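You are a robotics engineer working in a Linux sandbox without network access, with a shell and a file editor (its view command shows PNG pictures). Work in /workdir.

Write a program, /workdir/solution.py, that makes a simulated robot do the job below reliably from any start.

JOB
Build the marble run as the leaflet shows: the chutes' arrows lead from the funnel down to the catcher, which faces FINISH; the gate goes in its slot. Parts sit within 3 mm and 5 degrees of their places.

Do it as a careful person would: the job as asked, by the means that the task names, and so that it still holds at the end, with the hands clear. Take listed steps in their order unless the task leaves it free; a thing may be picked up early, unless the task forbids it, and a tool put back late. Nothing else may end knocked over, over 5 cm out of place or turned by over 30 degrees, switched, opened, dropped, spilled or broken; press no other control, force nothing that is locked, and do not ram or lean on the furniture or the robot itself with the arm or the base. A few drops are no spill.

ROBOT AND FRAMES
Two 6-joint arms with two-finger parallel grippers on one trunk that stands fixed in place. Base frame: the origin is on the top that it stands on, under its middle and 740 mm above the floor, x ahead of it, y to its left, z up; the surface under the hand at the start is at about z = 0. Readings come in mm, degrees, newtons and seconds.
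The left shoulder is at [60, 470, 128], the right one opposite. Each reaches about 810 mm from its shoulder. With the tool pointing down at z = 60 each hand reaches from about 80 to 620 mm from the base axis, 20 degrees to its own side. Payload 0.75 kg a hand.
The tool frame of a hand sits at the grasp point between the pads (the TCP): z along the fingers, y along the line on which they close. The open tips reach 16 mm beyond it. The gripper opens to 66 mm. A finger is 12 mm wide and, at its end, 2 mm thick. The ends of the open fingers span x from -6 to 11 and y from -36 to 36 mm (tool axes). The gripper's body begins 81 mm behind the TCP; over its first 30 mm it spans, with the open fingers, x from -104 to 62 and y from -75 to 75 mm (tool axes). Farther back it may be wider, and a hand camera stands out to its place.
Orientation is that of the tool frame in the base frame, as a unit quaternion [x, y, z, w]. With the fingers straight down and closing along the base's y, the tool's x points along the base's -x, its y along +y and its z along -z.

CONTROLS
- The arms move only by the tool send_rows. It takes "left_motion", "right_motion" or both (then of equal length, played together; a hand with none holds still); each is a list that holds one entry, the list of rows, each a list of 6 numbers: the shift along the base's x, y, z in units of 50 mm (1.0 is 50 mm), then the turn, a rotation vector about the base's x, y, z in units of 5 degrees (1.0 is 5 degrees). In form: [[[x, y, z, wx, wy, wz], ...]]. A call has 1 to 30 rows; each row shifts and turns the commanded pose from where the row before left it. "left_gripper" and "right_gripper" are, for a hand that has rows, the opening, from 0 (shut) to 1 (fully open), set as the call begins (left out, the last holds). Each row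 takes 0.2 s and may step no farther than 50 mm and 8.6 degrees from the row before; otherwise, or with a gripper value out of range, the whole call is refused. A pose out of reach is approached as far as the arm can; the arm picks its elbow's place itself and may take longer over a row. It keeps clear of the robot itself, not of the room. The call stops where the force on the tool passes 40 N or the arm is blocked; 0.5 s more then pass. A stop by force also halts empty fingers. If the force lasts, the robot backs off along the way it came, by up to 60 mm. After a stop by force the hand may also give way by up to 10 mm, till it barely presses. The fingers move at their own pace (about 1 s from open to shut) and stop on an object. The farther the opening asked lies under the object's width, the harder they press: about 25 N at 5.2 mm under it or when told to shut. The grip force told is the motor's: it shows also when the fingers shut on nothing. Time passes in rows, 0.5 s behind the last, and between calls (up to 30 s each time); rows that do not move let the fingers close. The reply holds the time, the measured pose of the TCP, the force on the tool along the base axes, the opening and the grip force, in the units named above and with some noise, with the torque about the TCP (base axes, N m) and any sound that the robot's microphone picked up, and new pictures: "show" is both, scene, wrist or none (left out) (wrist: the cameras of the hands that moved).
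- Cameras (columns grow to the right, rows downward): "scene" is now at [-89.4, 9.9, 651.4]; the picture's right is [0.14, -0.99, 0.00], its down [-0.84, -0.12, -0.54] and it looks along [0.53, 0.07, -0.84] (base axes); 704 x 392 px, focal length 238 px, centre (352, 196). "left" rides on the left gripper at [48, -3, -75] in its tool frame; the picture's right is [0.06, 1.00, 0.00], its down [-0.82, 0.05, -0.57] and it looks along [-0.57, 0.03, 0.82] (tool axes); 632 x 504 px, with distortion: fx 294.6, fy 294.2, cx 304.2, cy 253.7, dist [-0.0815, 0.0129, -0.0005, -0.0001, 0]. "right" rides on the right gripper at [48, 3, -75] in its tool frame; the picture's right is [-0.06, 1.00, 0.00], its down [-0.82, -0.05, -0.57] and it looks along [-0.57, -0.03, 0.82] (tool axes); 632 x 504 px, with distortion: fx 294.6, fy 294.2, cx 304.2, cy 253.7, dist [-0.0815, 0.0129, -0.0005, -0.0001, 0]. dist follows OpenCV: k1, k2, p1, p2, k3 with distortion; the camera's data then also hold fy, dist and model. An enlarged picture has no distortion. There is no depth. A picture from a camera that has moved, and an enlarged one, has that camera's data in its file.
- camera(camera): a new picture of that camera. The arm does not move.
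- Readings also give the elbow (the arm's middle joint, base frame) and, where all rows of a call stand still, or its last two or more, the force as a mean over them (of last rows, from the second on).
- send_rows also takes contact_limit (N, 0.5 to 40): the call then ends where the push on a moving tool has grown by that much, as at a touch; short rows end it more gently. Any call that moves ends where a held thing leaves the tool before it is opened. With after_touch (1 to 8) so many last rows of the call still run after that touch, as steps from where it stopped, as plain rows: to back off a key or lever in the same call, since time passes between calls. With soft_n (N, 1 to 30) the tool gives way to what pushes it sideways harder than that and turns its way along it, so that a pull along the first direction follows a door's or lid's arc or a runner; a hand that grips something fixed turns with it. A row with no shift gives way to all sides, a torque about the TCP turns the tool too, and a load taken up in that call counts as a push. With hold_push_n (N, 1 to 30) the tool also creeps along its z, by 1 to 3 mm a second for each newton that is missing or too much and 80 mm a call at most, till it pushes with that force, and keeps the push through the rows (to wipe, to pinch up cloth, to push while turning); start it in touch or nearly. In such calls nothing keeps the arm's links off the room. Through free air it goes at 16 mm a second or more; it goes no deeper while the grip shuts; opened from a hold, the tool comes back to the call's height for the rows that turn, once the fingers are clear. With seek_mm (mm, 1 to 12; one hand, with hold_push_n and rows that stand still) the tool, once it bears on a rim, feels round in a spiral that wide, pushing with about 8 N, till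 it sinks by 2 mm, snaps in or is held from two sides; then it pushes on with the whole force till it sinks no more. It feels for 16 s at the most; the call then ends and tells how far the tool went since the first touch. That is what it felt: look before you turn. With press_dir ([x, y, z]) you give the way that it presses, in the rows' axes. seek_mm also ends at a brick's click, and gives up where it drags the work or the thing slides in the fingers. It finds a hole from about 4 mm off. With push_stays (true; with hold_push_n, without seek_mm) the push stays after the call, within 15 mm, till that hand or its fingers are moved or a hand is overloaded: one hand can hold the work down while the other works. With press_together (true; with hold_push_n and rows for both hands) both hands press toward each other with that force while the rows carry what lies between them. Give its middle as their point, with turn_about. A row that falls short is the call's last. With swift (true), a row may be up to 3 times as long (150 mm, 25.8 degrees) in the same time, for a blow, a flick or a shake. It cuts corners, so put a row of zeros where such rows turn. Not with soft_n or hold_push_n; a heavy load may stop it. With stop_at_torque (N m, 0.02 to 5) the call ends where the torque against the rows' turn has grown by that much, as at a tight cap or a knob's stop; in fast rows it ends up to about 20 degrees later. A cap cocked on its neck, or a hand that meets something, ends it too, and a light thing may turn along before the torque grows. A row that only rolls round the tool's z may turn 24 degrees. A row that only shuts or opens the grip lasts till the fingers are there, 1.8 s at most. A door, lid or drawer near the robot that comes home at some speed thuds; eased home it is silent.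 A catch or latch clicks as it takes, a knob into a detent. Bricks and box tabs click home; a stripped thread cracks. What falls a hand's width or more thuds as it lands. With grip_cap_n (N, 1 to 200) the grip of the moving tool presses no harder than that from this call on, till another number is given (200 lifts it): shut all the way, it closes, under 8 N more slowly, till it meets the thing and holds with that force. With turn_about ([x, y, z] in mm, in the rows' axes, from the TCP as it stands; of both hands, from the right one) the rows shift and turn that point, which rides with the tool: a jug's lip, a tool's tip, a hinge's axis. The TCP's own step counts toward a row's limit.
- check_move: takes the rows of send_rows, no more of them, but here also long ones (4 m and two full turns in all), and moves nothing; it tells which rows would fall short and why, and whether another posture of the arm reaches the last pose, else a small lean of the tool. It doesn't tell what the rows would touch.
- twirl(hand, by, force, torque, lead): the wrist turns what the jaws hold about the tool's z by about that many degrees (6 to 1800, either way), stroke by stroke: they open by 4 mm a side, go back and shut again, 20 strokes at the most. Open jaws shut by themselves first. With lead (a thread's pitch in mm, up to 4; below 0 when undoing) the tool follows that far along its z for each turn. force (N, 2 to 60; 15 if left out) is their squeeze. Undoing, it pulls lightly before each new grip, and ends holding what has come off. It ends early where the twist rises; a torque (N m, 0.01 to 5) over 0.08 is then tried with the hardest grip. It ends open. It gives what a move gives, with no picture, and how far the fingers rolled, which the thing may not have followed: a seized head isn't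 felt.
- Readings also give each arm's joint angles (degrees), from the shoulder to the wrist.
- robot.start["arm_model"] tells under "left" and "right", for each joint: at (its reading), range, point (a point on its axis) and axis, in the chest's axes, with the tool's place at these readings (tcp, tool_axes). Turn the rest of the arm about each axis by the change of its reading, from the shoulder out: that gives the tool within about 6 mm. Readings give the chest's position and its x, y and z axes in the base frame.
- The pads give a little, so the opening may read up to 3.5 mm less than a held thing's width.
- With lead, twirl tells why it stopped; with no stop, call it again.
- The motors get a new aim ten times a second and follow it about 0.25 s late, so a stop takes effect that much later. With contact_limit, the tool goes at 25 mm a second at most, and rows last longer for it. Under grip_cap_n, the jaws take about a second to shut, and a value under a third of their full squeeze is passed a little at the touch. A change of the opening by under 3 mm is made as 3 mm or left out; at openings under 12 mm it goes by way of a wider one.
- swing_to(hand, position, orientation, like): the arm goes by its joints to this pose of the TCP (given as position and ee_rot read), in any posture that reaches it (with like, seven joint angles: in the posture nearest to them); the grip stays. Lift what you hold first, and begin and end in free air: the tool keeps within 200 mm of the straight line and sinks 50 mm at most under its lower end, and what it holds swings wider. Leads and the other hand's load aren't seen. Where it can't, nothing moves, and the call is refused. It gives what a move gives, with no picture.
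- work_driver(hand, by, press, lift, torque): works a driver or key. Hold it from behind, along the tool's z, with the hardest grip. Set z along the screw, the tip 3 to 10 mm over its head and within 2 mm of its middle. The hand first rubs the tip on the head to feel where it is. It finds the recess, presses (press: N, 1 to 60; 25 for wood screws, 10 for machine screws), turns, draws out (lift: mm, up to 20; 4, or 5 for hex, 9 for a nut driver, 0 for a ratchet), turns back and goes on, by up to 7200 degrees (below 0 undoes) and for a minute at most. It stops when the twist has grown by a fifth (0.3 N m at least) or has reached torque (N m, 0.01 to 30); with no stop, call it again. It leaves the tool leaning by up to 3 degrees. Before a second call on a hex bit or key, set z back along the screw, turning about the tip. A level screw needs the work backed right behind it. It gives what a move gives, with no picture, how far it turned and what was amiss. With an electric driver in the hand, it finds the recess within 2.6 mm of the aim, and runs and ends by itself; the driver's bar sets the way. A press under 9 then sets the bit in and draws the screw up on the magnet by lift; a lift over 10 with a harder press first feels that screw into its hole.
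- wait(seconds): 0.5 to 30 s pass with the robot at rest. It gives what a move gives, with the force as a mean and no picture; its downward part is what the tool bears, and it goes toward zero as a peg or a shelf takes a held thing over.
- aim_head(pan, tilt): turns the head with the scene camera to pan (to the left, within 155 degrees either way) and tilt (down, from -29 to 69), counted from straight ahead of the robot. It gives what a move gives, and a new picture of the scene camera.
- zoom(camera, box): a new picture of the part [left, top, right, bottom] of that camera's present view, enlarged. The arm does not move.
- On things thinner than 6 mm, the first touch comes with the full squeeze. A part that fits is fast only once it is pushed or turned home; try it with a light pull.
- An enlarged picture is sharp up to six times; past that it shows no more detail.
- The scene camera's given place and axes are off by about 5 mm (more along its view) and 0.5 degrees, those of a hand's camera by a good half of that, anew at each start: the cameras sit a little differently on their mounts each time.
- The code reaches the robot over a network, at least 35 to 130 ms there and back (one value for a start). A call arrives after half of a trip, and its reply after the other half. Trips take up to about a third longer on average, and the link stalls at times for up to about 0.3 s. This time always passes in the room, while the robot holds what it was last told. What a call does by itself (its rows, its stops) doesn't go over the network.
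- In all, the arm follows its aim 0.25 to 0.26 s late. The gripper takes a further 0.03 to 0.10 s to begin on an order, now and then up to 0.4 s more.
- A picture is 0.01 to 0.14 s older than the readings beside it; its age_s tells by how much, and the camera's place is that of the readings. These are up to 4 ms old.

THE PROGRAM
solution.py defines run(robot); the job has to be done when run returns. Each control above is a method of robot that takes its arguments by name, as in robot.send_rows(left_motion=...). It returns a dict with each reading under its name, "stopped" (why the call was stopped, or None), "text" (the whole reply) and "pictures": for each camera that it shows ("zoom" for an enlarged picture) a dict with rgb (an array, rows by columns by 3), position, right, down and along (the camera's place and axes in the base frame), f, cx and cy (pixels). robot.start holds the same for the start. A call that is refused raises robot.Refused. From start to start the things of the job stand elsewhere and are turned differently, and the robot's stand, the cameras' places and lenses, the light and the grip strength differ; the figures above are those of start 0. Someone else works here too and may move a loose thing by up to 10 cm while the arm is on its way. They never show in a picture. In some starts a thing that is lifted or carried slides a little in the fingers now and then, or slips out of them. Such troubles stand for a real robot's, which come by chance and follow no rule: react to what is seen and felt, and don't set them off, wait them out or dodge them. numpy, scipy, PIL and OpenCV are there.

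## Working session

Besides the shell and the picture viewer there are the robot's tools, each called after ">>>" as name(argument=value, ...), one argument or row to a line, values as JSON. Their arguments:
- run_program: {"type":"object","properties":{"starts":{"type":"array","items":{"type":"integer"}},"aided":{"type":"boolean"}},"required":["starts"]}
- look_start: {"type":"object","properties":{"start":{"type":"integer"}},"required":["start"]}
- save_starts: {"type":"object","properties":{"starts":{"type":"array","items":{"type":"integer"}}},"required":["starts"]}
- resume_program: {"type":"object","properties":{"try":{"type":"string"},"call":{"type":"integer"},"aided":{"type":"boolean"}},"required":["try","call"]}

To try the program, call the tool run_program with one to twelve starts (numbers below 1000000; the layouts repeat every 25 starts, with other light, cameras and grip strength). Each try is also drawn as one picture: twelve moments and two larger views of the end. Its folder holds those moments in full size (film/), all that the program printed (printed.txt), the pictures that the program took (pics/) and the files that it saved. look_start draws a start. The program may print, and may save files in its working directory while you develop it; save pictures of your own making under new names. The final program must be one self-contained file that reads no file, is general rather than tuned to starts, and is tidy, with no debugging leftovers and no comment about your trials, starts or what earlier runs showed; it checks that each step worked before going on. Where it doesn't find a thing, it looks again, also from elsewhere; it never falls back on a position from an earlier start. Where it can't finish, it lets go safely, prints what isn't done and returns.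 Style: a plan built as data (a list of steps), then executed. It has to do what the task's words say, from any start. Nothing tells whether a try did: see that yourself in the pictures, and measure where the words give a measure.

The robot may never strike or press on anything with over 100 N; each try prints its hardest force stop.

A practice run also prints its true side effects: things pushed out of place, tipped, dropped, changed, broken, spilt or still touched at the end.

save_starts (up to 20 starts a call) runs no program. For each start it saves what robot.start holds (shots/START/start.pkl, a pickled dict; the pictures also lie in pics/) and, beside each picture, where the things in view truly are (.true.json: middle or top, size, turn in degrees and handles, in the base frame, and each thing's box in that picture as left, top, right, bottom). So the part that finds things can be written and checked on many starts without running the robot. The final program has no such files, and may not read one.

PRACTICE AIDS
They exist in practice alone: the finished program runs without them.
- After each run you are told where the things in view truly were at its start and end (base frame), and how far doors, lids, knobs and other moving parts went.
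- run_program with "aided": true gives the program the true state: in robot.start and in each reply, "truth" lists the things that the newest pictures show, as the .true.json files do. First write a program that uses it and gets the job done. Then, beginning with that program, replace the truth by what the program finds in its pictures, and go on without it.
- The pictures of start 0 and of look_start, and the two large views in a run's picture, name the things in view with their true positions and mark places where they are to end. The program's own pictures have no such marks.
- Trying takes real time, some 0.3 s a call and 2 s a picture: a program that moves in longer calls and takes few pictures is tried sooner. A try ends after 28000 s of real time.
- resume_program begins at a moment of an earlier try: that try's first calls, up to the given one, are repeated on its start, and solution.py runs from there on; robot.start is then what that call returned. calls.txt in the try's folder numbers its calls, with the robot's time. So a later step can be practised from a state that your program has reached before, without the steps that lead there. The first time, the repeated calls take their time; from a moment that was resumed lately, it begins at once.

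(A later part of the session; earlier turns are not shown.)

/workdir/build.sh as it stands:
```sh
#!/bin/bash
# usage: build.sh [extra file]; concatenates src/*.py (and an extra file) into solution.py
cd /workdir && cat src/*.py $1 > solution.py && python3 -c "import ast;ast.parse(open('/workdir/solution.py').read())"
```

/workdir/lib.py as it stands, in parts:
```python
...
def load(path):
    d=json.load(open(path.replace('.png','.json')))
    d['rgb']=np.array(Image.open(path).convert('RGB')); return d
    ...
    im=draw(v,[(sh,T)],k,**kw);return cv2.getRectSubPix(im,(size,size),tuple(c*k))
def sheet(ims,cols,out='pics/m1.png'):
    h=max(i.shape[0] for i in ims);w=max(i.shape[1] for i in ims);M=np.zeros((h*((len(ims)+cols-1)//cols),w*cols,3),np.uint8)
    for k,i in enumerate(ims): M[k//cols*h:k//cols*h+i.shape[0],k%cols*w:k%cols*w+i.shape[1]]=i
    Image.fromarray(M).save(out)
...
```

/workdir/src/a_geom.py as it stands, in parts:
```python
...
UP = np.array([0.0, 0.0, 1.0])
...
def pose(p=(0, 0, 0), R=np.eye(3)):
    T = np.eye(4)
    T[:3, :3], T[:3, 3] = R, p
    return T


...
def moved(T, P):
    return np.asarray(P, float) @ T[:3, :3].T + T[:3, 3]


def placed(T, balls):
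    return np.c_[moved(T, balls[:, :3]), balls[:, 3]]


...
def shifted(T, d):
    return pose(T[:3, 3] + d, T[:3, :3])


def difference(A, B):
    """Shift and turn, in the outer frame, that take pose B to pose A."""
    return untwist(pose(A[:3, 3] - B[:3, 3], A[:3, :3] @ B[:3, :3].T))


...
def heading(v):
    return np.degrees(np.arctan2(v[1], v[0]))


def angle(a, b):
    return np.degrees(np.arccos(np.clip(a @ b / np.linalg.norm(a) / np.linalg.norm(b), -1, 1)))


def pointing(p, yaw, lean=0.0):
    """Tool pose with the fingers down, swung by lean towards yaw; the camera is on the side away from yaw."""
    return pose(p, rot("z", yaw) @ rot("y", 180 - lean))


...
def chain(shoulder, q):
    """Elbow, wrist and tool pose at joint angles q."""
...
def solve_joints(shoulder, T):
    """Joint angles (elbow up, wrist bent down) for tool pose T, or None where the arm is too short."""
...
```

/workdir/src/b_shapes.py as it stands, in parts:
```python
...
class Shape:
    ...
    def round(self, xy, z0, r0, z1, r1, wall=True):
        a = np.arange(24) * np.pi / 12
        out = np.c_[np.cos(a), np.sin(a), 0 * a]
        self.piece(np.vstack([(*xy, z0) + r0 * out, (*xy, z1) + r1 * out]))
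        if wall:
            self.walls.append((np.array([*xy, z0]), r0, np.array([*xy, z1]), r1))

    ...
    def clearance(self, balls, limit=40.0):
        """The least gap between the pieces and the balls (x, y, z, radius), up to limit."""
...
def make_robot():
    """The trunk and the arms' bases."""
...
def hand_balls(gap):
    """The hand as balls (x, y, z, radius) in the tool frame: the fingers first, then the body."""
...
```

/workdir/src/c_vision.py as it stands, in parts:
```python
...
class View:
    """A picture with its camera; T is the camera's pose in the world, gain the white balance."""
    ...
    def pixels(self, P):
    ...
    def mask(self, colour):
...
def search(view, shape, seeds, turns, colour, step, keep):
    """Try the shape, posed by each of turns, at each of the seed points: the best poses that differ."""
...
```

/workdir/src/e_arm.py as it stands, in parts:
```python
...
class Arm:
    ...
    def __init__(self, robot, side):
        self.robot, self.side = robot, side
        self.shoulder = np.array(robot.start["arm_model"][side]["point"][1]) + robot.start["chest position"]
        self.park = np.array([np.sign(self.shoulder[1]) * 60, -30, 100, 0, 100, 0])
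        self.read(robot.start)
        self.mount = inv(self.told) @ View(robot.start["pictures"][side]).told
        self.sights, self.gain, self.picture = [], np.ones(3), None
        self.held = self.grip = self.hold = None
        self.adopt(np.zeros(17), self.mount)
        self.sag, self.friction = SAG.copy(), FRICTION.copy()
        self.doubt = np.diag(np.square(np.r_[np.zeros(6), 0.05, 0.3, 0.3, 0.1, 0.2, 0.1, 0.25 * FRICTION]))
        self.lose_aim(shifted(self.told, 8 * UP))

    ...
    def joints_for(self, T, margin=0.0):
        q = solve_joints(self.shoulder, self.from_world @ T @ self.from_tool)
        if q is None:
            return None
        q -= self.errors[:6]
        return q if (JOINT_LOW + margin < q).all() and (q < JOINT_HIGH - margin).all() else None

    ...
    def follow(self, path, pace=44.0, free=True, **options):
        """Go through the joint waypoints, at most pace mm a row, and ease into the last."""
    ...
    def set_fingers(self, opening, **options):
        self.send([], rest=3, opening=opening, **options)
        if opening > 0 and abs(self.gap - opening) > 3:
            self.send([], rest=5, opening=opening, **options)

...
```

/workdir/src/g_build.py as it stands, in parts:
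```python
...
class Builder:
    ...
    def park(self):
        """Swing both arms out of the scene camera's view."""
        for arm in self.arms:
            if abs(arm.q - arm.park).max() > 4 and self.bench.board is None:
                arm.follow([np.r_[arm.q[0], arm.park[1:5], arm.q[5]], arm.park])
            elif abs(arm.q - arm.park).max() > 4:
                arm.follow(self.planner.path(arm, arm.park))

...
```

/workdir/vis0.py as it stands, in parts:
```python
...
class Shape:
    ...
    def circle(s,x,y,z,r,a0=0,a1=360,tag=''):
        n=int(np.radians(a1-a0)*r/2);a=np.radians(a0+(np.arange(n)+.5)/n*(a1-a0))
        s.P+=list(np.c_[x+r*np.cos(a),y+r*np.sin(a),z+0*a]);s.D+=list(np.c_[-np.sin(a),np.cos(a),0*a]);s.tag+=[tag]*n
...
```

```bash
cd /workdir; cat > t20.py <<'E'
from lib import *
import re,collections
O=pickle.load(open('runs/017_start104/probe.pkl','rb'))
print(collections.Counter(re.sub(r'[\d.]+','#',o[4])[:150] for o in O).most_common(8))
print([o[4] for o in O if 'body' in o[4]][:2])
E
python3 t20.py
```

```text
[('every row is in reach', 362), ("left hand would fall short: row #, #, #, #, #, #, #, #, # (row #: the arm would meet the robot's body; short by # mm and # degrees; no clear posture r", 40), ("right hand would fall short: row #, #, #, #, #, #, #, # (row #: the arm would meet the robot's body; short by # mm and # degrees; no clear posture rea", 40), ("right hand would fall short: row #, #, #, #, #, #, #, #, # (row #: the arm would meet the robot's body; short by # mm and # degrees; no clear posture ", 40), ("left hand would fall short: row #, #, #, #, #, #, #, # (row #: the arm would meet the robot's body; short by # mm and # degrees; no clear posture reac", 34), ("left hand would fall short: row #, #, #, # (row #: the arm would meet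 the robot's body; short by # mm and # degrees; no clear posture reaches the last", 13), ("right hand would fall short: row #, #, #, #, #, # (row #: the arm would meet the robot's body; short by # mm and # degrees; no clear posture reaches t", 13), ("right hand would fall short: row #, #, # (row #: the arm would meet the robot's body; short by # mm and # degrees; no clear posture reaches the last p", 13)]
["left hand would fall short: row 22, 23, 24, 25, 26, 27, 28, 29 (row 22: the arm would meet the robot's body; short by 10.0 mm and 0.0 degrees; no clear posture reaches the last pose from here)", "left hand would fall short: row 26, 27, 28, 29 (row 26: the arm would meet the robot's body; short by 7.0 mm and 0.0 degrees; no clear posture reaches the last pose from here; it does with the tool turned by [13.0, 8.0, 0.0] degrees about the base axes)"]
```

```bash
cd /workdir; cat > t20.py <<'E'
from lib import *
import re,collections
O=pickle.load(open('runs/017_start104/probe.pkl','rb'))
st=pickle.load(open('shots/4/start.pkl','rb'))
sh={s:np.array(st['arm_model'][s]['point'][1])+st['chest position'] for s in ('left','right')};print(sh)
rows=[]
for side,op,T,qs,r in O:
    m=re.search(r"\(row (\d+): ([^;]*); short by ([\d.]+) mm and ([\d.]+)",r)
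    first=int(m.group(1))-7 if m else 99
    if m and 'body' not in m.group(2): print(m.group(2));continue
    rows.append((side,op,T,qs,first,float(m.group(3)) if m else 0))
pickle.dump(rows,open('body.pkl','wb'))
import matplotlib;matplotlib.use('Agg');import matplotlib.pyplot as plt
fig,ax=plt.subplots(1,3,figsize=(15,5))
for side,op,T,qs,first,short in rows:
    d=T[:3,3]-sh[side];d[1]*=1 if side=='left' else -1
    if first<0: continue
    z=240-10*first+short if first<99 else 0
    lean=angle(-T[:3,2],UP)
    ax[0].scatter(d[0],d[1],c='r' if first<99 else 'g',s=8)
    rel=(heading(T[:3,0])-heading(T[:3,3]-sh[side]))%360
    if lean<1:
        ax[1].scatter(np.hypot(*d[:2]),z,c=[plt.cm.hsv(rel/360)],s=12)
        ax[2].scatter(rel,np.hypot(*d[:2]),c=[plt.cm.jet(z/200)],s=25,marker='o' if op==66 else '^')
plt.tight_layout();plt.savefig('pics/m1.png',dpi=90)
E
python3 t20.py
```

```text
{'left': array([ 60.1, 469.7, 127.9]), 'right': array([  60.1, -470.3,  127.9])}Traceback (most recent call last):
  File "/workdir/t20.py", line 13, in <module>
    import matplotlib;matplotlib.use('Agg');import matplotlib.pyplot as plt
    ^^^^^^^^^^^^^^^^^
ModuleNotFoundError: No module named 'matplotlib'
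```

View /workdir/pics/m1.png

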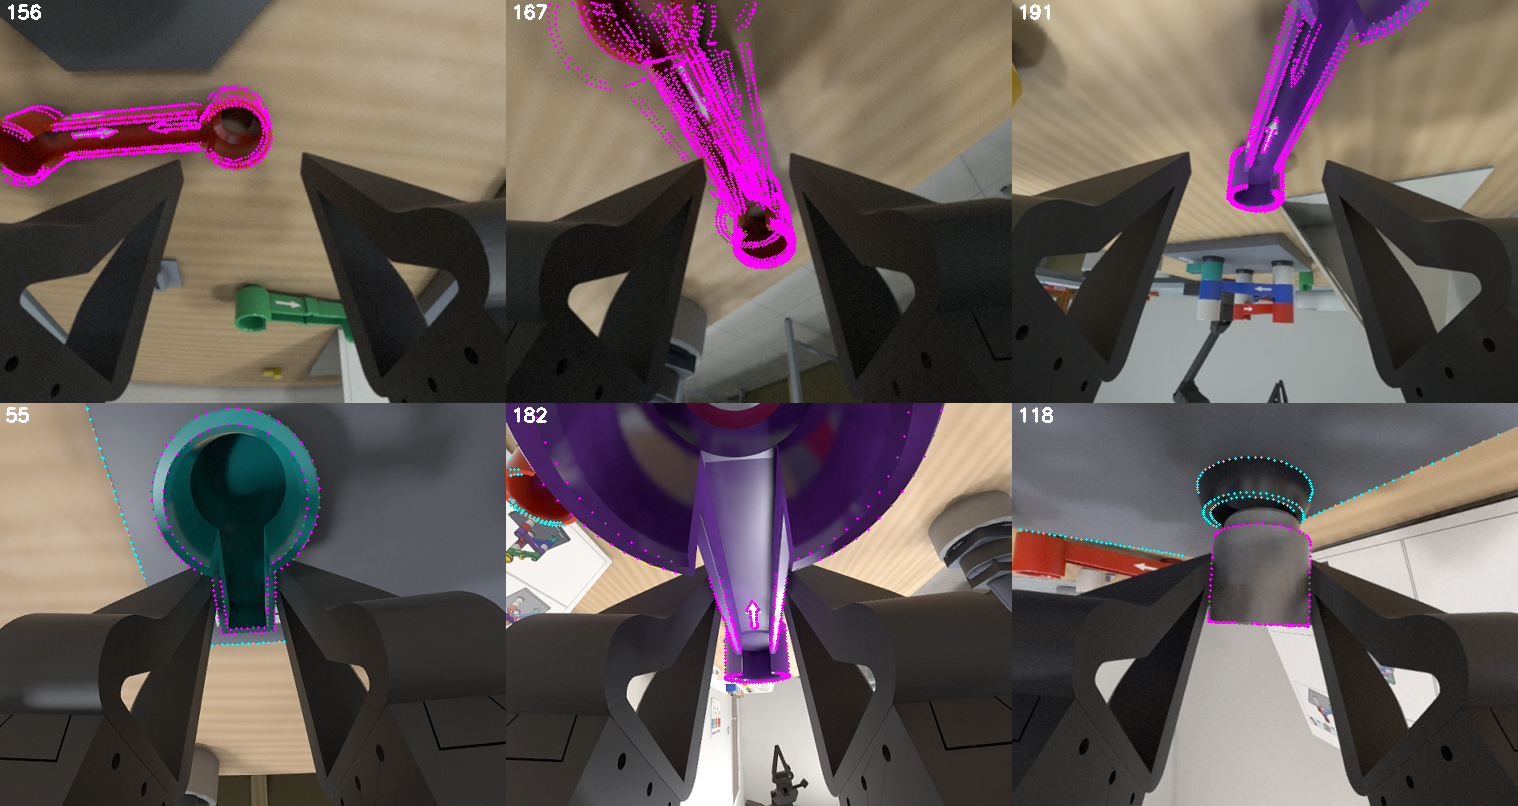

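```bash
cd /workdir; cat > t21.py <<'E'
from lib import *
rows=pickle.load(open('body.pkl','rb'));sh={'left':np.array([60,470,0.]),'right':np.array([60,-470,0.])}
im=np.full((560,1120,3),255,np.uint8)
for side,op,T,qs,first,short in rows:
    d=T[:3,3]-sh[side]
    z=240-10*first+short if first<99 else 0
    lean=angle(-T[:3,2],UP)
    if lean<1:
        c=(int(280-d[1]),int(280-d[0]))
        col=(0,160,0) if first==99 else (255,0,0)
        cv2.circle(im,c,2,col,-1)
        if first<99: cv2.putText(im,str(int(z)),c,0,.35,(0,0,0))
        c=(int(560+(np.hypot(*d[:2])-100)*3),int(540-z*2));cv2.circle(im,c,2,col if op==66 else (0,0,255),-1)
for r in (100,150,200,250): cv2.circle(im,(280,280),r,(180,180,180));cv2.putText(im,str(r),(560+(r-100)*3,555),0,.4,(0,0,0))
Image.fromarray(im).save('pics/m1.png')
E
python3 t21.py
```

```text
(no output)
```

View /workdir/pics/m1.png

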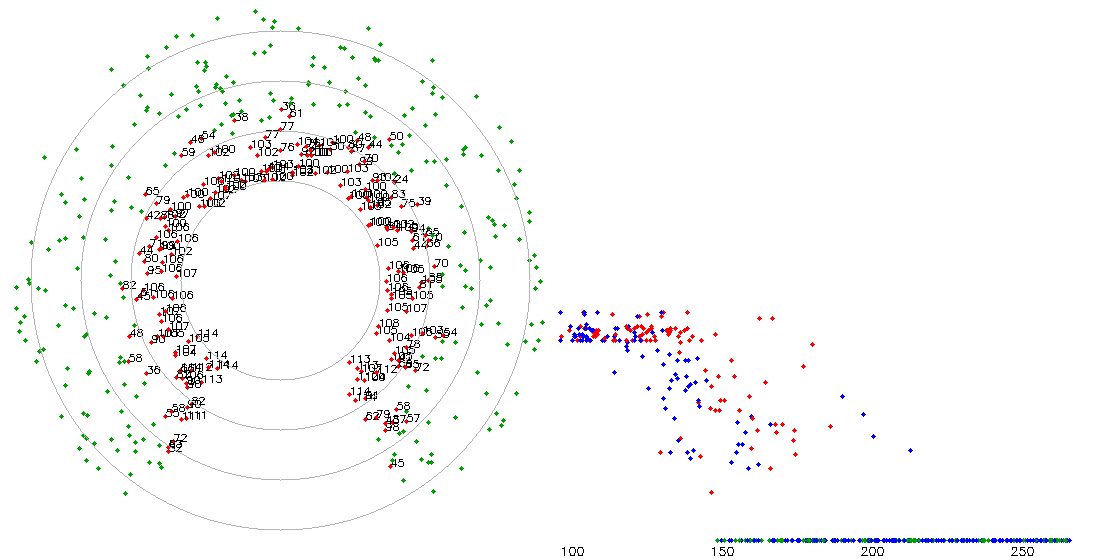

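```bash
cd /workdir; cat > t22.py <<'E'
from lib import *
rows=pickle.load(open('body.pkl','rb'));sh={'left':np.array([60,470,0.]),'right':np.array([60,-470,0.])}
# boundary poses
Bd=[];Fr=[]
for side,op,T,qs,first,short in rows:
    if first<0: continue
    z=240-10*first+short if first<99 else 20
    S=shifted(T,(z-20)*UP-sh[side])
    (Bd if first<99 else Fr).append((S,op,angle(-T[:3,2],UP),heading(S[:3,3])))
def clear(S,op,r,h,w,back):
    f,b=hand_balls(op);P=placed(S,np.vstack([f,b]))
    d1=np.maximum(np.hypot(P[:,0],P[:,1])-r,P[:,2]-h)
    d2=np.maximum.reduce([abs(P[:,1])-w,P[:,2]-back,P[:,0]])
    return (np.minimum(d1,d2)-P[:,3]).min()
res=[]
for r in range(100,165,5):
  for h in range(70,115,5):
    for w in (60,75,90,105):
        c=np.array([clear(S,op,r,h,w,h+10) for S,op,l,a in Bd]);f=np.array([clear(S,op,r,h,w,h+10) for S,op,l,a in Fr])
        m=np.sort(c)[-2]
        res.append((int((f<m).sum()),round(float(m),1),round(float(c.max()),1),round(float(c.std()),1),r,h,w))
for x in sorted(res)[:12]: print(x)
print(len(Bd),len(Fr))
r,h,w=sorted(res)[0][-3:]
for S,op,l,a in sorted(Bd,key=lambda x:-clear(x[0],x[1],r,h,w,h+10))[:12]: print(round(clear(S,op,r,h,w,h+10),1),op,round(l),round(a),round(np.hypot(*S[:2,3])),round(S[2,3]),round((heading(S[:3,0])-a)%360))
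E
python3 t22.py
```

```text
(98, 1.0, 4.4, 7.0, 115, 110, 60)
(101, 5.8, 9.4, 6.7, 110, 105, 60)
(101, 5.8, 9.4, 7.5, 110, 110, 60)
(104, -0.5, 1.0, 6.6, 120, 110, 60)
(106, 4.4, 4.5, 6.2, 115, 105, 60)
(106, 10.8, 14.4, 6.6, 105, 100, 60)
(106, 10.8, 14.4, 7.4, 105, 105, 60)
(107, 1.0, 2.2, 5.7, 120, 105, 60)
(107, 10.8, 14.4, 7.8, 105, 110, 60)
(110, -8.9, -2.8, 4.6, 130, 110, 75)
(110, -5.6, -2.8, 5.1, 125, 110, 75)
(110, 6.0, 7.2, 5.3, 115, 100, 60)
278 362
4.4 36 30 80 256 46 339
1.0 66 0 -138 174 58 13
0.8 66 25 -83 242 24 335
0.6 66 22 84 171 72 21
0.0 36 0 -11 136 76 165
-0.7 36 0 147 204 52 273
-1.0 36 0 98 144 45 15
-1.0 36 0 147 194 72 58
-1.4 66 0 -142 181 87 171
-1.9 36 0 146 201 63 13
-2.0 36 0 79 143 44 15
-2.0 66 0 -138 190 57 304
```

```bash
cd /workdir; cat > t22.py <<'E'
from lib import *
from scipy.optimize import differential_evolution
rows=pickle.load(open('body.pkl','rb'));sh={'left':np.array([60,470,0.]),'right':np.array([60,-470,0.])}
Bd=[];Fr=[]
for side,op,T,qs,first,short in rows:
    if first<0: continue
    z=240-10*first+short if first<99 else 20
    S=shifted(T,(z-20)*UP-sh[side])
    f,b=hand_balls(op)
    (Bd if first<99 else Fr).append((placed(S,np.vstack([f,b])),op,angle(-T[:3,2],UP),heading(S[:3,3]),S))
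PB=np.array([b[0] for b in Bd]);PF=np.array([b[0] for b in Fr]);nf=len(hand_balls(66)[0])
def clear(P,x):
    r0,r1,h,w,back,grow=x
    rr=np.hypot(P[...,0],P[...,1])
    d1=np.maximum((rr-(r0+(r1-r0)*P[...,2]/100))/np.hypot(1,(r1-r0)/100),P[...,2]-h)
    d2=np.maximum.reduce([abs(P[...,1])-w,P[...,2]-back,P[...,0]])
    d=np.minimum(d1,d2)-P[...,3]; d[:,nf:]-=grow
    return d.min(1)
def cost(x):
    b,f=clear(PB,x),clear(PF,x)
    return (np.maximum(b,0)*20+np.maximum(-b,0)).sum()+np.maximum(-f,0).sum()
r=differential_evolution(cost,[(90,170),(60,170),(70,120),(40,130),(70,130),(-15,20)],seed=0,maxiter=60,popsize=10,tol=1e-4)
x=r.x;print(x,r.fun);b,f=clear(PB,x),clear(PF,x);print(np.percentile(b,[0,5,25,50,75,95,100]),(f<0).sum(),f.min())
for k in np.r_[np.argsort(-b)[:6],np.argsort(b)[:6]]:
    P,op,l,a,S=Bd[k];print(round(b[k],1),op,round(l),round(a),round(np.hypot(*S[:2,3])),round(S[2,3]),round((heading(S[:3,0])-a)%360))
E
python3 t22.py
```

```text
[ 90.   123.04  92.39  67.48 100.    -3.07] 2419.6901888795614
[-16.69  -9.39  -6.69  -4.11  -2.69   0.     7.24] 56 -14.53332679501726
7.2 66 20 14 115 118 132
7.2 66 22 84 171 72 21
6.3 66 16 -35 186 45 10
5.9 66 16 49 167 59 344
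5.0 66 26 -20 100 116 97
3.0 66 25 -24 104 114 84
-16.7 36 25 13 212 39 28
-13.3 66 35 -28 182 55 197
-12.5 66 0 -77 150 66 62
-12.5 36 25 -54 178 41 181
-11.8 36 0 -73 138 61 110
-11.6 36 27 -108 251 48 351
```

```bash
cd /workdir; grep "MOVE column(12" runs/016_start107/log.txt; cat > exp4.py <<'E'

import pickle,re
def run(robot):
    B=Builder(robot);B.park();out=[];rng=np.random.default_rng(2)
    arm=B.arms[1]
    arm.follow([np.r_[0,arm.park[1:]]])
    def probe(opening,a,z,yaw,lean):
        u=np.array([np.cos(np.radians(a)),np.sin(np.radians(a)),0])
        rs=np.arange(300,79,-10.)
        Ts=[pointing(arm.shoulder*[1,1,0]+r*u+z*UP,a+yaw,lean) for r in rs]
        qs=[arm.joints_for(T) for T in Ts]
        n=next((k for k,q in enumerate(qs) if q is None),len(qs))
        if n<12: return
        qs=qs[:n]
        if abs(np.diff(qs,axis=0)).max()>15: return
        aims=[chain(arm.shoulder,arm.q+t*(qs[0]-arm.q))[2] for t in np.linspace(0,1,8)[1:-1]]+[chain(arm.shoulder,q)[2] for q in qs]
        rows=[(difference(b,a)/[50,50,50,5,5,5]).tolist() for a,b in zip([arm.aim]+aims,aims)]
        try: r=robot.check_move(**{arm.side+'_motion':[rows]})['text']
        except robot.Refused as e: r='REFUSED '+str(e)
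        out.append((opening,a,z,yaw,lean,rs[:n],r))
    for opening in (66,52,30):
        arm.set_fingers(opening)
        for a in range(-160,161,10): probe(opening,a,25,0,0)
        for z in range(0,121,10): probe(opening,0,z,0,0);probe(opening,0,z,180,-40);probe(opening,0,z,0,-40)
        for yaw in range(-165,166,15): probe(opening,0,25,yaw,0)
        for lean in range(-60,50,10): probe(opening,0,25,0,lean)
        for k in range(260): probe(opening,rng.uniform(-150,150),rng.uniform(12,60),rng.uniform(-170,170),rng.uniform(-45,50))
    pickle.dump(out,open('probe.pkl','wb'))
E
./build.sh exp4.py
```

```text
[220  577s] MOVE column(121,-576,19) -> C3 right cost 2.7 (0.7,1.6) lean 20,20 plan 1s
```

>>> run_program(
  starts=[104],
)

```text
start 104: the program ran to its end; ended at 99 s after 1001 calls; force stops 0; side effects: none; picture: runs/018_start104/film.png
truly, at the start (base frame, mm): tower column middle [419.0, -474.0, 20.0], turned -111.0 degrees; tower column middle [277.0, -245.0, 20.0], turned 168.0 degrees; tower column middle [206.0, -332.0, 20.0], turned 6.0 degrees; tower column middle [242.0, 394.0, 20.0], turned -43.0 degrees; tower column middle [144.0, -11.0, 20.0], turned 75.0 degrees; marble chute middle [349.0, 166.0, 20.0], turned -90.0 degrees; marble chute middle [196.0, -477.0, 20.0], turned 94.0 degrees; marble chute middle [533.0, 278.0, 20.0], turned 53.0 degrees; marble chute middle [401.0, -331.0, 20.0], turned 76.0 degrees; marble catcher middle [198.0, 211.0, 20.0], turned -11.0 degrees; start funnel middle [405.0, 370.0, 16.0], turned -77.0 degrees; start gate middle [638.0, -347.0, 7.0], turned 91.0 degrees; marble run board middle [335.0, -70.0, 16.0], turned -90.0 degrees; marble run leaflet middle [573.0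, -64.0, 133.0], turned -91.0 degrees; gate rest middle [355.0, -495.0, 8.0], turned -90.0 degrees
truly, at the end (base frame, mm): tower column middle [419.0, -474.0, 20.0], turned -111.0 degrees; tower column middle [277.0, -245.0, 20.0], turned 168.0 degrees; tower column middle [206.0, -332.0, 20.0], turned 6.0 degrees; tower column middle [242.0, 394.0, 20.0], turned -43.0 degrees; tower column middle [144.0, -11.0, 20.0], turned 75.0 degrees; marble chute middle [349.0, 166.0, 20.0], turned -90.0 degrees; marble chute middle [196.0, -477.0, 20.0], turned 94.0 degrees; marble chute middle [533.0, 278.0, 20.0], turned 53.0 degrees; marble chute middle [401.0, -331.0, 20.0], turned 76.0 degrees; marble catcher middle [198.0, 211.0, 20.0], turned -11.0 degrees; start funnel middle [405.0, 370.0, 16.0], turned -77.0 degrees; start gate middle [638.0, -347.0, 7.0], turned 91.0 degrees; gate rest middle [355.0, -495.0, 8.0], turned -90.0 degrees; long spacer middle [275.0, 660.0, 17.0], turned -90.0 degrees; medium spacer middle [275.0, 600.0, 12.0], turned -90.0 degrees; short spacer middle [275.0, 720.0, 6.0], turned -90.0 degrees
```

```bash
cd /workdir; cat > t23.py <<'E'
from lib import *
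import re
O=pickle.load(open('runs/018_start104/probe.pkl','rb'));R=[]
for op,a,z,yaw,lean,rs,r in O:
    m=re.search(r"\(row (\d+): ([^;]*); short by ([\d.]+) mm and ([\d.]+)",r)
    if m and 'body' in m.group(2) and int(m.group(1))>7: R.append((op,a,z,yaw,lean,rs[int(m.group(1))-7]+float(m.group(3)),float(m.group(4))))
R=np.array(R);pickle.dump(R,open('body2.pkl','wb'));print(len(O),len(R))
def show(name,sel,k): print(name,' '.join(f'{r[k]:.0f}:{r[5]:.0f}' for r in R[sel]))
op,a,z,yaw,lean=R[:,:5].T
for o in (66,30):
    print('open',o)
    show('az',(op==o)&(z==25)&(yaw==0)&(lean==0),1)
    show('z',(op==o)&(a==0)&(yaw==0)&(lean==0)&(z!=25),2)
    show('z in',(op==o)&(a==0)&(yaw==0)&(lean==-40)&(z!=25),2)
    show('yaw',(op==o)&(a==0)&(z==25)&(lean==0)&(yaw!=0),3)
    show('lean',(op==o)&(a==0)&(z==25)&(yaw==0)&(lean!=0),4)
E
python3 t23.py
```

```text
994 974
open 66
az -160:239 -150:225 -140:201 -130:164 -120:134 -110:132 -100:135 -90:136 -80:134 -70:135 -60:140 -50:140 -40:140 -30:136 -20:139 -10:140 0:140 10:140 20:140 30:139 40:139 50:140 60:140 70:138 80:134 90:136 100:135 110:132 120:137 130:166 140:200 150:226 160:239 0:140 0:140
z 0:173 10:167 20:139 30:140 40:137 50:130 60:129 70:126 80:125 90:124 100:120
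z in 0:106 10:111 20:119 30:125 40:130 50:130 60:130 70:130 80:130 90:129 100:120
yaw -165:149 -150:162 -135:171 -120:174 -105:177 -90:174 -75:174 -60:176 -45:175 -30:165 -15:151 15:150 30:164 45:173 60:173 75:177 90:174 105:174 120:175 135:174 150:164 165:152
lean -60:122 -50:122 -40:120 -30:120 -20:120 -10:130 10:174 20:198
open 30
az -160:238 -150:218 -140:181 -130:144 -120:142 -110:141 -100:141 -90:140 -80:135 -70:136 -60:142 -50:145 -40:146 -30:145 -20:145 -10:144 0:141 10:142 20:145 30:146 40:146 50:145 60:143 70:139 80:136 90:140 100:141 110:141 120:144 130:152 140:183 150:219 160:238 0:141 0:141
z 0:173 10:167 20:141 30:140 40:139 50:130 60:130 70:127 80:126 90:124 100:120
z in 0:108 10:114 20:120 30:125 40:130 50:130 60:130 70:130 80:130 90:130 100:120 110:85
yaw -165:149 -150:154 -135:157 -120:158 -105:160 -90:156 -75:158 -60:158 -45:161 -30:158 -15:151 15:149 30:155 45:158 60:159 75:160 90:155 105:156 120:157 135:159 150:156 165:152
lean -60:124 -50:122 -40:120 -30:120 -20:124 -10:130 10:174 20:198
```

```bash
cd /workdir; cat > t24.py <<'E'
from lib import *
R=pickle.load(open('body2.pkl','rb'))
S=[]
for op,a,z,yaw,lean,r,deg in R:
    S.append((pointing((r*np.cos(np.radians(a)),r*np.sin(np.radians(a)),z),a+yaw,lean),op,0))
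rows=pickle.load(open('body.pkl','rb'));sh={'left':np.array([60,470,0.]),'right':np.array([60,-470,0.])}
for side,op,T,qs,first,short in rows:
    if 0<first<99: S.append((shifted(T,(220-10*first+short)*UP-sh[side]),op,1))
nf=len(hand_balls(66)[0])
P=np.array([placed(T,np.vstack(hand_balls(int(op)))) for T,op,_ in S])
def D(x):
    r,h,w,back=x
    d1=np.maximum(np.hypot(P[...,0],P[...,1])-r,P[...,2]-h)
    d2=np.maximum.reduce([abs(P[...,1])-w,P[...,2]-back,P[...,0]])
    return np.minimum(d1,d2)-P[...,3]
f=least_squares(lambda x:D(x).min(1),[110,95,60,100],loss='soft_l1',f_scale=3);print(f.x)
d=D(f.x);c=d.min(1);k=d.argmin(1);print(np.percentile(c,[0,1,5,25,50,75,95,99,100]))
hb=np.vstack(hand_balls(66))
import collections
G=collections.defaultdict(list)
for ci,ki in zip(c,k): G[tuple(np.round([hb[ki,0],abs(hb[ki,1]),hb[ki,2]]).astype(int).tolist())].append(ci)
for key,v in sorted(G.items(),key=lambda kv:kv[0][::-1]):
    if len(v)>4: print(key,len(v),np.percentile(v,[0,50,90,100]).round(0))
E
python3 t24.py
```

```text
[111.2   87.31  59.9   94.68]
[-35.68 -15.4   -8.72  -3.29   0.01   2.78   6.23  10.3   18.17]
(-82, 0, -106) 66 [-21.  -1.  11.  16.]
(-16, 58, -98) 66 [-13.   1.   5.   9.]
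(16, 58, -98) 52 [-15.  -1.   5.   8.]
(53, 0, -83) 59 [-14.  -5.  -0.   4.]
(-29, 33, -64) 6 [0. 5. 7. 7.]
(33, 33, -64) 41 [-2.  2.  2.  3.]
(-29, 68, -64) 52 [-8. -0.  5. 16.]
(2, 68, -64) 5 [-3.  2.  3.  4.]
(33, 68, -64) 55 [-14.  -3.   1.   3.]
(31, 33, -48) 61 [-6. -0.  1.  6.]
(-24, 63, -48) 101 [-8. -0.  5.  7.]
(4, 63, -48) 28 [-6.  1.  4.  4.]
(31, 63, -48) 126 [-17.  -2.   3.   5.]
(23, 33, -34) 10 [-4.  1.  2.  3.]
(-19, 57, -34) 59 [-6.  4.  7. 18.]
(2, 57, -34) 6 [-3.  4.  6.  6.]
(23, 57, -34) 69 [-36.   1.   6.   7.]
(-15, 52, -22) 22 [-6. -0.  5.  6.]
(17, 52, -22) 29 [-3.  2.  6.  8.]
(-12, 48, -13) 7 [-8.  2.  8.  9.]
(15, 48, -13) 6 [-9.  1.  5.  6.]
(-9, 45, -5) 6 [-2.  3.  6.  7.]
(13, 45, -5) 10 [-8.  0.  2.  3.]
(-6, 41, 3) 7 [-5.  2.  5.  5.]
(12, 41, 3) 5 [-4. -1.  3.  4.]
(-3, 38, 10) 10 [-3.  3.  6. 11.]
(-1, 33, 16) 99 [-4.  1.  3. 10.]
(4, 33, 16) 5 [-4.  2.  3.  3.]
(9, 33, 16) 84 [-19.  -0.   5.  12.]
(-1, 36, 16) 32 [-5.  2.  8. 10.]
(9, 36, 16) 31 [-13.  -0.   4.   5.]
```

```bash
cd /workdir; cat > exp4.py <<'E'

import pickle,re
def run(robot):
    B=Builder(robot);B.park();out=[];rng=np.random.default_rng(2)
    arm=B.arms[1]
    arm.follow([np.r_[0,arm.park[1:]]])
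    def probe(opening,a,z,yaw,lean):
        u=np.array([np.cos(np.radians(a)),np.sin(np.radians(a)),0])
        rs=np.arange(240,19,-10.)
        Ts=[pointing(r*u+z*UP,a+yaw,lean) for r in rs]
        qs=[arm.joints_for(T) for T in Ts]
        n=next((k for k,q in enumerate(qs) if q is None),len(qs))
        if n<18: return
        qs=qs[:n]
        if abs(np.diff(qs,axis=0)).max()>15: return
        aims=[chain(arm.shoulder,arm.q+t*(qs[0]-arm.q))[2] for t in np.linspace(0,1,8)[1:-1]]+[chain(arm.shoulder,q)[2] for q in qs]
        rows=[(difference(b,a)/[50,50,50,5,5,5]).tolist() for a,b in zip([arm.aim]+aims,aims)]
        try: r=robot.check_move(**{arm.side+'_motion':[rows]})['text']
        except robot.Refused as e: r='REFUSED '+str(e)
        out.append((opening,a,z,yaw,lean,rs[:n],r))
    arm.set_fingers(52)
    for k in range(600): probe(52,rng.uniform(-150,20),rng.choice([rng.uniform(12,60),rng.uniform(60,260)]),rng.uniform(-170,170),rng.uniform(-40,40))
    pickle.dump(out,open('probe.pkl','wb'))
E
./build.sh exp4.py
```

```text
(no output)
```

>>> run_program(
  starts=[104],
)

```text
start 104: the program ran to its end; ended at 57 s after 505 calls; force stops 0; side effects: none; picture: runs/019_start104/film.png
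truly, at the start (base frame, mm): tower column middle [419.0, -474.0, 20.0], turned -111.0 degrees; tower column middle [277.0, -245.0, 20.0], turned 168.0 degrees; tower column middle [206.0, -332.0, 20.0], turned 6.0 degrees; tower column middle [242.0, 394.0, 20.0], turned -43.0 degrees; tower column middle [144.0, -11.0, 20.0], turned 75.0 degrees; marble chute middle [349.0, 166.0, 20.0], turned -90.0 degrees; marble chute middle [196.0, -477.0, 20.0], turned 94.0 degrees; marble chute middle [533.0, 278.0, 20.0], turned 53.0 degrees; marble chute middle [401.0, -331.0, 20.0], turned 76.0 degrees; marble catcher middle [198.0, 211.0, 20.0], turned -11.0 degrees; start funnel middle [405.0, 370.0, 16.0], turned -77.0 degrees; start gate middle [638.0, -347.0, 7.0], turned 91.0 degrees; marble run board middle [335.0, -70.0, 16.0], turned -90.0 degrees; marble run leaflet middle [573.0, -64.0, 133.0], turned -91.0 degrees; gate rest middle [355.0, -495.0, 8.0], turned -90.0 degrees
truly, at the end (base frame, mm): tower column middle [419.0, -474.0, 20.0], turned -111.0 degrees; tower column middle [277.0, -245.0, 20.0], turned 168.0 degrees; tower column middle [206.0, -332.0, 20.0], turned 6.0 degrees; tower column middle [242.0, 394.0, 20.0], turned -43.0 degrees; tower column middle [144.0, -11.0, 20.0], turned 75.0 degrees; marble chute middle [349.0, 166.0, 20.0], turned -90.0 degrees; marble chute middle [196.0, -477.0, 20.0], turned 94.0 degrees; marble chute middle [533.0, 278.0, 20.0], turned 53.0 degrees; marble chute middle [401.0, -331.0, 20.0], turned 76.0 degrees; marble catcher middle [198.0, 211.0, 20.0], turned -11.0 degrees; start funnel middle [405.0, 370.0, 16.0], turned -77.0 degrees; start gate middle [638.0, -347.0, 7.0], turned 91.0 degrees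; gate rest middle [355.0, -495.0, 8.0], turned -90.0 degrees; long spacer middle [275.0, 660.0, 17.0], turned -90.0 degrees; medium spacer middle [275.0, 600.0, 12.0], turned -90.0 degrees; short spacer middle [275.0, 720.0, 6.0], turned -90.0 degrees
```

```bash
cd /workdir; cat > t25.py <<'E'
from lib import *
import re,collections
O=pickle.load(open('runs/019_start104/probe.pkl','rb'));R=[];sh=np.array([60,-470,128.]);rb=make_robot();other=collections.Counter()
for op,a,z,yaw,lean,rs,r in O:
    m=re.search(r"\(row (\d+): ([^;]*); short by ([\d.]+) mm and ([\d.]+)",r)
    if m and 'body' in m.group(2) and int(m.group(1))>7:
        r=rs[int(m.group(1))-7]+float(m.group(3));T=pointing((r*np.cos(np.radians(a)),r*np.sin(np.radians(a)),z),a+yaw,lean)
        q=solve_joints(sh,T);e,w,_=chain(sh,q);f,b=(placed(T,x) for x in hand_balls(52));fo=np.array([(*(w+t*(e-w)),38) for t in (.2,.4,.6)])
        R.append((a,z,yaw,lean,r,rb.clearance(f,200),rb.clearance(b,200),rb.clearance(fo,200)))
    else: other[m.group(2)+m.group(1) if m else r[:30]]+=1
R=np.array(R);print(len(O),len(R),other);c=R[:,5:].min(1);print(np.percentile(c,[0,5,25,50,75,95,100]))
for lo,hi in ((-150,-110),(-110,-70),(-70,-30),(-30,20)):
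  for zl,zh in ((0,60),(60,160),(160,260)):
    s=(R[:,0]>lo)&(R[:,0]<=hi)&(R[:,1]>zl)&(R[:,1]<=zh);print(lo,hi,zl,s.sum(),np.percentile(c[s],[5,50,90,100]) if s.any() else '')
E
python3 t25.py
```

```text
500 430 Counter({'every row is in reach': 38, "the arm would meet the robot's body6": 27, "the arm would meet the robot's body5": 3, "the arm would meet the robot's body7": 2})
[-30.64 -21.53 -12.72  -7.09  -0.57  12.67  26.17]
-150 -110 0 43 [-19.78  -7.42   7.85  20.9 ]
-150 -110 60 26 [-20.46  -6.4   -3.25  -0.69]
-150 -110 160 22 [-15.22  -6.39  -3.6   -0.64]
-110 -70 0 45 [-19.72  -5.18  14.64  24.2 ]
-110 -70 60 33 [-17.07  -6.19   2.2    8.45]
-110 -70 160 24 [-19.81  -9.09  -3.98  -2.27]
-70 -30 0 75 [-21.48  -5.4   12.16  26.17]
-70 -30 60 31 [-23.59  -7.61   0.92   5.07]
-70 -30 160 15 [-14.25  -5.05   0.84   6.45]
-30 20 0 69 [-22.43  -3.29  12.13  22.25]
-30 20 60 37 [-19.69 -10.53   3.67  11.74]
-30 20 160 10 [-22.39 -12.5   -8.4   -6.61]
```

```bash
cd /workdir; cat >> t25.py <<'E'
P=np.array([placed(pointing((r*np.cos(np.radians(a)),r*np.sin(np.radians(a)),z),a+yaw,lean),np.vstack(hand_balls(52))) for a,z,yaw,lean,r in R[:,:5]])
for r in (46,52,58):
  for h in (30,40,50,60):
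    d=np.minimum((np.maximum(np.hypot(P[...,0],P[...,1])-r,P[...,2]-h)-P[...,3]).min(1),c);print(r,h,np.percentile(d,[5,25,50,90,98,100]))
E
python3 t25.py | tail -12; sed -n '/MOVE gate/,/MOVE funnel/p' runs/016_start107/log.txt | grep -c .; cat > exp5.py <<'E'

import pickle
def run(robot):
    out=[]
    def shots(tag):
        r=robot.send_rows(right_motion=[[[0]*6]],show='wrist');p=r['pictures']['right']
        v=View(p);T=pose(r['right_position'],Rotation.from_quat(r['right_ee_rot']).as_matrix())
        c=v.pixels(moved(T,[[3.5,0,18]]))[0].astype(int)
        z=robot.zoom(camera='right',box=[int(c[0]-60),int(c[1]-48),int(c[0]+60),int(c[1]+48)])['pictures']['zoom']
        out.append((tag,p,z,T,r['right_finger_gap']))
        return T
    T=shots('held')
    robot.send_rows(right_motion=[[[0,0,.5,0,0,0]]*3+[[0]*6]*2])
    for k in range(5):
        T=shots('up')
        r=robot.aim_head(pan=-20,tilt=50);v=View(r['pictures']['scene']);c=v.pixels(moved(T,[[3.5,0,18]]))[0].astype(int)
        out.append(('scene',robot.zoom(camera='scene',box=[int(c[0]-40),int(c[1]-23),int(c[0]+40),int(c[1]+22)])['pictures']['zoom']))
        robot.send_rows(right_motion=[[[0,0,0,*(T[:3,2]*1.5)]]*3+[[0]*6]*2])
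    pickle.dump(out,open('probe.pkl','wb'))
E
./build.sh exp5.py
```

```text
46 30 [-21.53 -12.72  -7.09   7.68  11.75  14.02]
46 40 [-21.53 -12.72  -7.09   7.39   9.4   12.22]
46 50 [-21.53 -12.72  -7.09   6.05   8.45  10.19]
46 60 [-21.53 -12.72  -7.09   5.06   8.33  10.19]
52 30 [-21.53 -12.72  -7.09   4.87   8.73  14.02]
52 40 [-21.53 -12.72  -7.09   3.48   6.17  12.22]
52 50 [-21.53 -12.72  -7.09   2.27   5.01   8.45]
52 60 [-21.53 -12.72  -7.1    1.4    4.91   8.45]
58 30 [-21.53 -12.72  -7.16   2.89   8.16  14.02]
58 40 [-21.53 -12.72  -7.16   0.29   4.91  12.22]
58 50 [-21.53 -12.72  -7.16  -1.53   4.51   8.45]
58 60 [-21.53 -12.8   -7.39  -2.56   3.51   8.45]
26
```

>>> resume_program(
  try="016_start107",
  call=256,
)

```text
start 107: the program ran to its end; ended at 690 s after 28 calls; force stops 0; side effects: run gate is still touched; picture: runs/020_start107/film.png
truly, at the start (base frame, mm): tower column middle [188.0, -333.0, 20.0], turned 131.0 degrees; tower column middle [124.0, -583.0, 20.0], turned -169.0 degrees; tower column middle [344.0, -523.0, 20.0], turned -14.0 degrees; tower column middle [543.0, 107.0, 20.0], turned -78.0 degrees; tower column middle [429.0, 228.0, 20.0], turned -168.0 degrees; marble chute middle [179.0, 189.0, 20.0], turned -122.0 degrees; marble chute middle [377.0, -377.0, 20.0], turned 161.0 degrees; marble chute middle [356.0, 119.0, 20.0], turned -153.0 degrees; marble chute middle [487.0, -541.0, 20.0], turned 70.0 degrees; marble catcher middle [106.0, -41.0, 20.0], turned -42.0 degrees; start funnel middle [437.0, 5.0, 16.0], turned 31.0 degrees; start gate middle [247.0, -422.0, 7.0], turned -27.0 degrees; crank handle middle [385.0, 425.0, 13.0], turned -90.0 degrees; output pointer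 middle [415.0, 493.0, 5.0], turned -90.0 degrees; short spacer middle [335.0, 500.0, 6.0], turned -90.0 degrees; thumb nut middle [305.0, 435.0, 7.0], turned -90.0 degrees
truly, at the end (base frame, mm): tower column middle [306.0, -236.0, 43.0], turned 129.0 degrees; tower column middle [419.0, -171.0, 139.0], turned -124.0 degrees; tower column middle [306.0, -236.0, 75.0], turned 45.0 degrees; tower column middle [306.0, -106.0, 107.0], turned 147.0 degrees; marble chute middle [363.0, -139.0, 75.0], turned 150.0 degrees; marble chute middle [363.0, -203.0, 107.0], turned 30.0 degrees; marble chute middle [306.0, -171.0, 139.0], turned -90.0 degrees; marble chute middle [362.0, -138.0, 171.0], turned 150.0 degrees; marble catcher middle [289.0, -106.0, 43.0], turned 180.0 degrees; start funnel middle [437.0, 5.0, 16.0], turned 31.0 degrees; start gate middle [359.0, -146.0, 283.0], turned 109.0 degrees; marble run board middle [336.0, -171.0, 16.0], turned -90.0 degrees; marble run leaflet middle [629.0, -170.0, 133.0], turned -90.0 degrees; short spacer middle [275.0, 620.0, 6.0], turned -90.0 degrees; long spacer middle [275.0, 560.0, 17.0], turned -90.0 degrees; thumb nut middle [335.0, 620.0, 7.0], turned -90.0 degrees
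```

```bash
cd /workdir; cat > t26.py <<'E'
from lib import *
O=pickle.load(open('runs/020_start107/probe.pkl','rb'))
ims=[]
for o in O[:5]:
    ims.append(np.asarray(o[2 if o[0]!='scene' else 1]['rgb']))
p=O[0][1];c=View(p).pixels(moved(O[0][3],[[3.5,0,18]]))[0].astype(int)
ims.append(cv2.resize(np.asarray(p['rgb'])[c[1]-48:c[1]+48,c[0]-60:c[0]+60],(630,504),interpolation=cv2.INTER_CUBIC))
print({k:v for k,v in O[0][2].items() if k!='rgb'},ims[0].shape)
sheet([cv2.resize(i,None,fx=.75,fy=.75,interpolation=cv2.INTER_AREA) for i in ims],3)
E
python3 t26.py
```

```text
{'position': array([ 399.7, -148.6,  285.4]), 'right': array([ 0.56,  0.82, -0.1 ]), 'down': array([ 0.77, -0.57, -0.28]), 'along': array([-0.29,  0.08, -0.96]), 'f': 1524.0, 'cx': 337.9, 'cy': 528.5, 'age_s': 0.11} (504, 632, 3)
```

View /workdir/pics/m1.png

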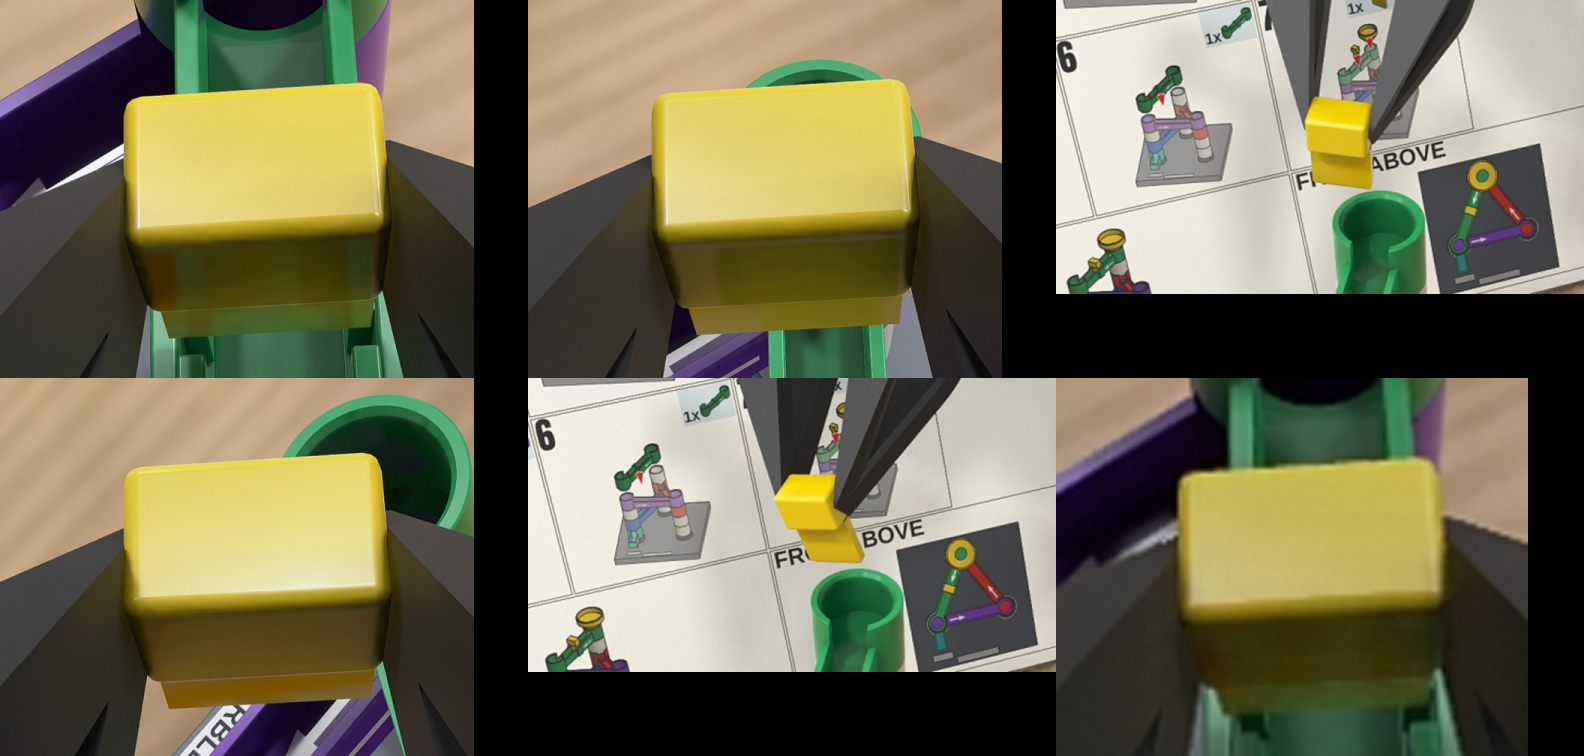

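```bash
cd /workdir; cat > t26.py <<'E'
from lib import *
O=pickle.load(open('runs/020_start107/probe.pkl','rb'))
ims=[]
for o in O:
    if o[0]=='scene':
        v=View(o[1]);m=v.mask('yellow').astype(np.uint8);n,l,st,c=cv2.connectedComponentsWithStats(m);k=1+st[1:,4].argmax()
        ims.append(cv2.resize(cv2.getRectSubPix(v.rgb,(150,150),tuple(c[k])),None,fx=2.1,fy=2.1,interpolation=cv2.INTER_CUBIC))
sheet(ims,5)
E
python3 t26.py; sed -n 1,60p geo3.py | cut -c1-200
```

```text
from geo2 import *
L=pickle.load(open('runs/010_start14/log.pkl','rb'))
def views(name):
    out=[]
    for l in L:
        if l['name']==name:
            v=View(l['pic']);v.T=calT(v,l['side']);out.append(v)
    return out
def calT(v,side):
    sh,X,x=CAL[14,side]
    # the zoom camera has the same axes as the hand camera
    q=solve_joints(sh,v.told@inv(X));return twist(np.r_[x[12:17],0])@chain(sh,q+x[:6])[2]@X@twist(x[6:12])
def gate(hx=7,hy=10.5,z1=19,z2=33,bt=1.3,bw=10,c=1.5,r=.6):
    s=Shape();s.box((-hx,-hy,z1),(hx,hy,z2));s.box((-bt,-bw,c),(bt,bw,z1))
    a,b=hx-r/3,hy-r/3
    for z in (z1+r/3,z2-r/3):
        for sg in (-1,1):
            s.line((-a+1,sg*b,z),(a-1,sg*b,z),step=1.13);s.line((sg*a,-b+1,z),(sg*a,b-1,z),step=1.13)
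    for sx in (-1,1):
        for sy in (-1,1):
            s.line((sx*a,sy*b,z1+1),(sx*a,sy*b,z2-1),step=1.13);s.line((sx*bt,sy*bw,c+.5),(sx*bt,sy*bw,z1),step=1.13)
        s.line((sx*.5,-bw+c,0),(sx*.5,bw-c,0),step=1.13)
    return s
def catcher(ri=16.3,zb=8,ro=19,hw=10,hi=7.5,h=22,b=8,x1=53,x2=50.5,rs=15):
    s=Shape();s.round((0,0),zb,ro,40,ro);s.round((0,0),1.5,rs,zb,rs)
    s.ring((0,0,40),ro,30,333);s.ring((0,0,40),ri,34,330);s.ring((0,0,zb),ro,40,323)
    s.box((16,-hw,b),(x1,hw,h))
    s.line((18,hw,h),(x1,hw,h),(x1,-hw,h),(18,-hw,h));s.line((18,hi,h),(x2,hi,h),(x2,-hi,h),(18,-hi,h));s.line((18,hw,b),(x1,hw,b),(x1,-hw,b),(18,-hw,b))
    return s
import inspect
def defaults(f): return {k:p.default for k,p in inspect.signature(f).parameters.items()}
def go(name,build,free,T,par={},**k):
    vs=views(name);par={**defaults(build),**par};S=build(**par)
    Ts=[refine(v,S,T,T,(2,2,1.5,.4,.4,2),reaches=(14,10,8,6,4,3)).T for v in vs]
    m=np.median([untwist(inv(T)@t) for t in Ts],0);print(name,'median off',m)
    Ts=[T@twist(m)]*len(vs)
    par,Ts=geofit(build,par,free,vs,Ts,spread=(.5,.5,.4,.3,.3,.3),**k);print(np.array([untwist(inv(T)@t) for t in Ts]).mean(0),np.array([untwist(inv(T)@t) for t in Ts]).std(0))
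    return [crop(v,build(**par),t,380) for v,t in zip(vs,Ts)]
def go(name,build,free,T,par={},**k):
    import time
    vs=views(name);par={**defaults(build),**par};S=build(**par);t=time.time()
    Ts=[locate(v,S,T,(2,2,1.,.3,.3,1.)).T for v in vs];print((time.time()-t)/len(vs))
    par,Ts=geofit(build,par,free,vs,Ts,spread=(1,1,1,.3,.3,.3),**k);print(np.array([untwist(inv(T)@t) for t in Ts]).mean(0),np.array([untwist(inv(T)@t) for t in Ts]).std(0))
    return [crop(v,build(**par),t,380) for v,t in zip(vs,Ts)]
def column(zb=8,ri=16.3,ro=19,rs=15,r2=15.2,z2=38.5):
    s=Shape();s.round((0,0),zb,ro,40,ro);s.round((0,0),1.5,rs,zb,rs);s.ring((0,0,40),ro);s.ring((0,0,40),ri);s.ring((0,0,zb),ro);s.pieces[0][0][:,3]+=0
    s.pieces=[];s.round((0,0),zb,ro,37,ro,wall=False);s.ring((0,0,z2),r2);return s
```

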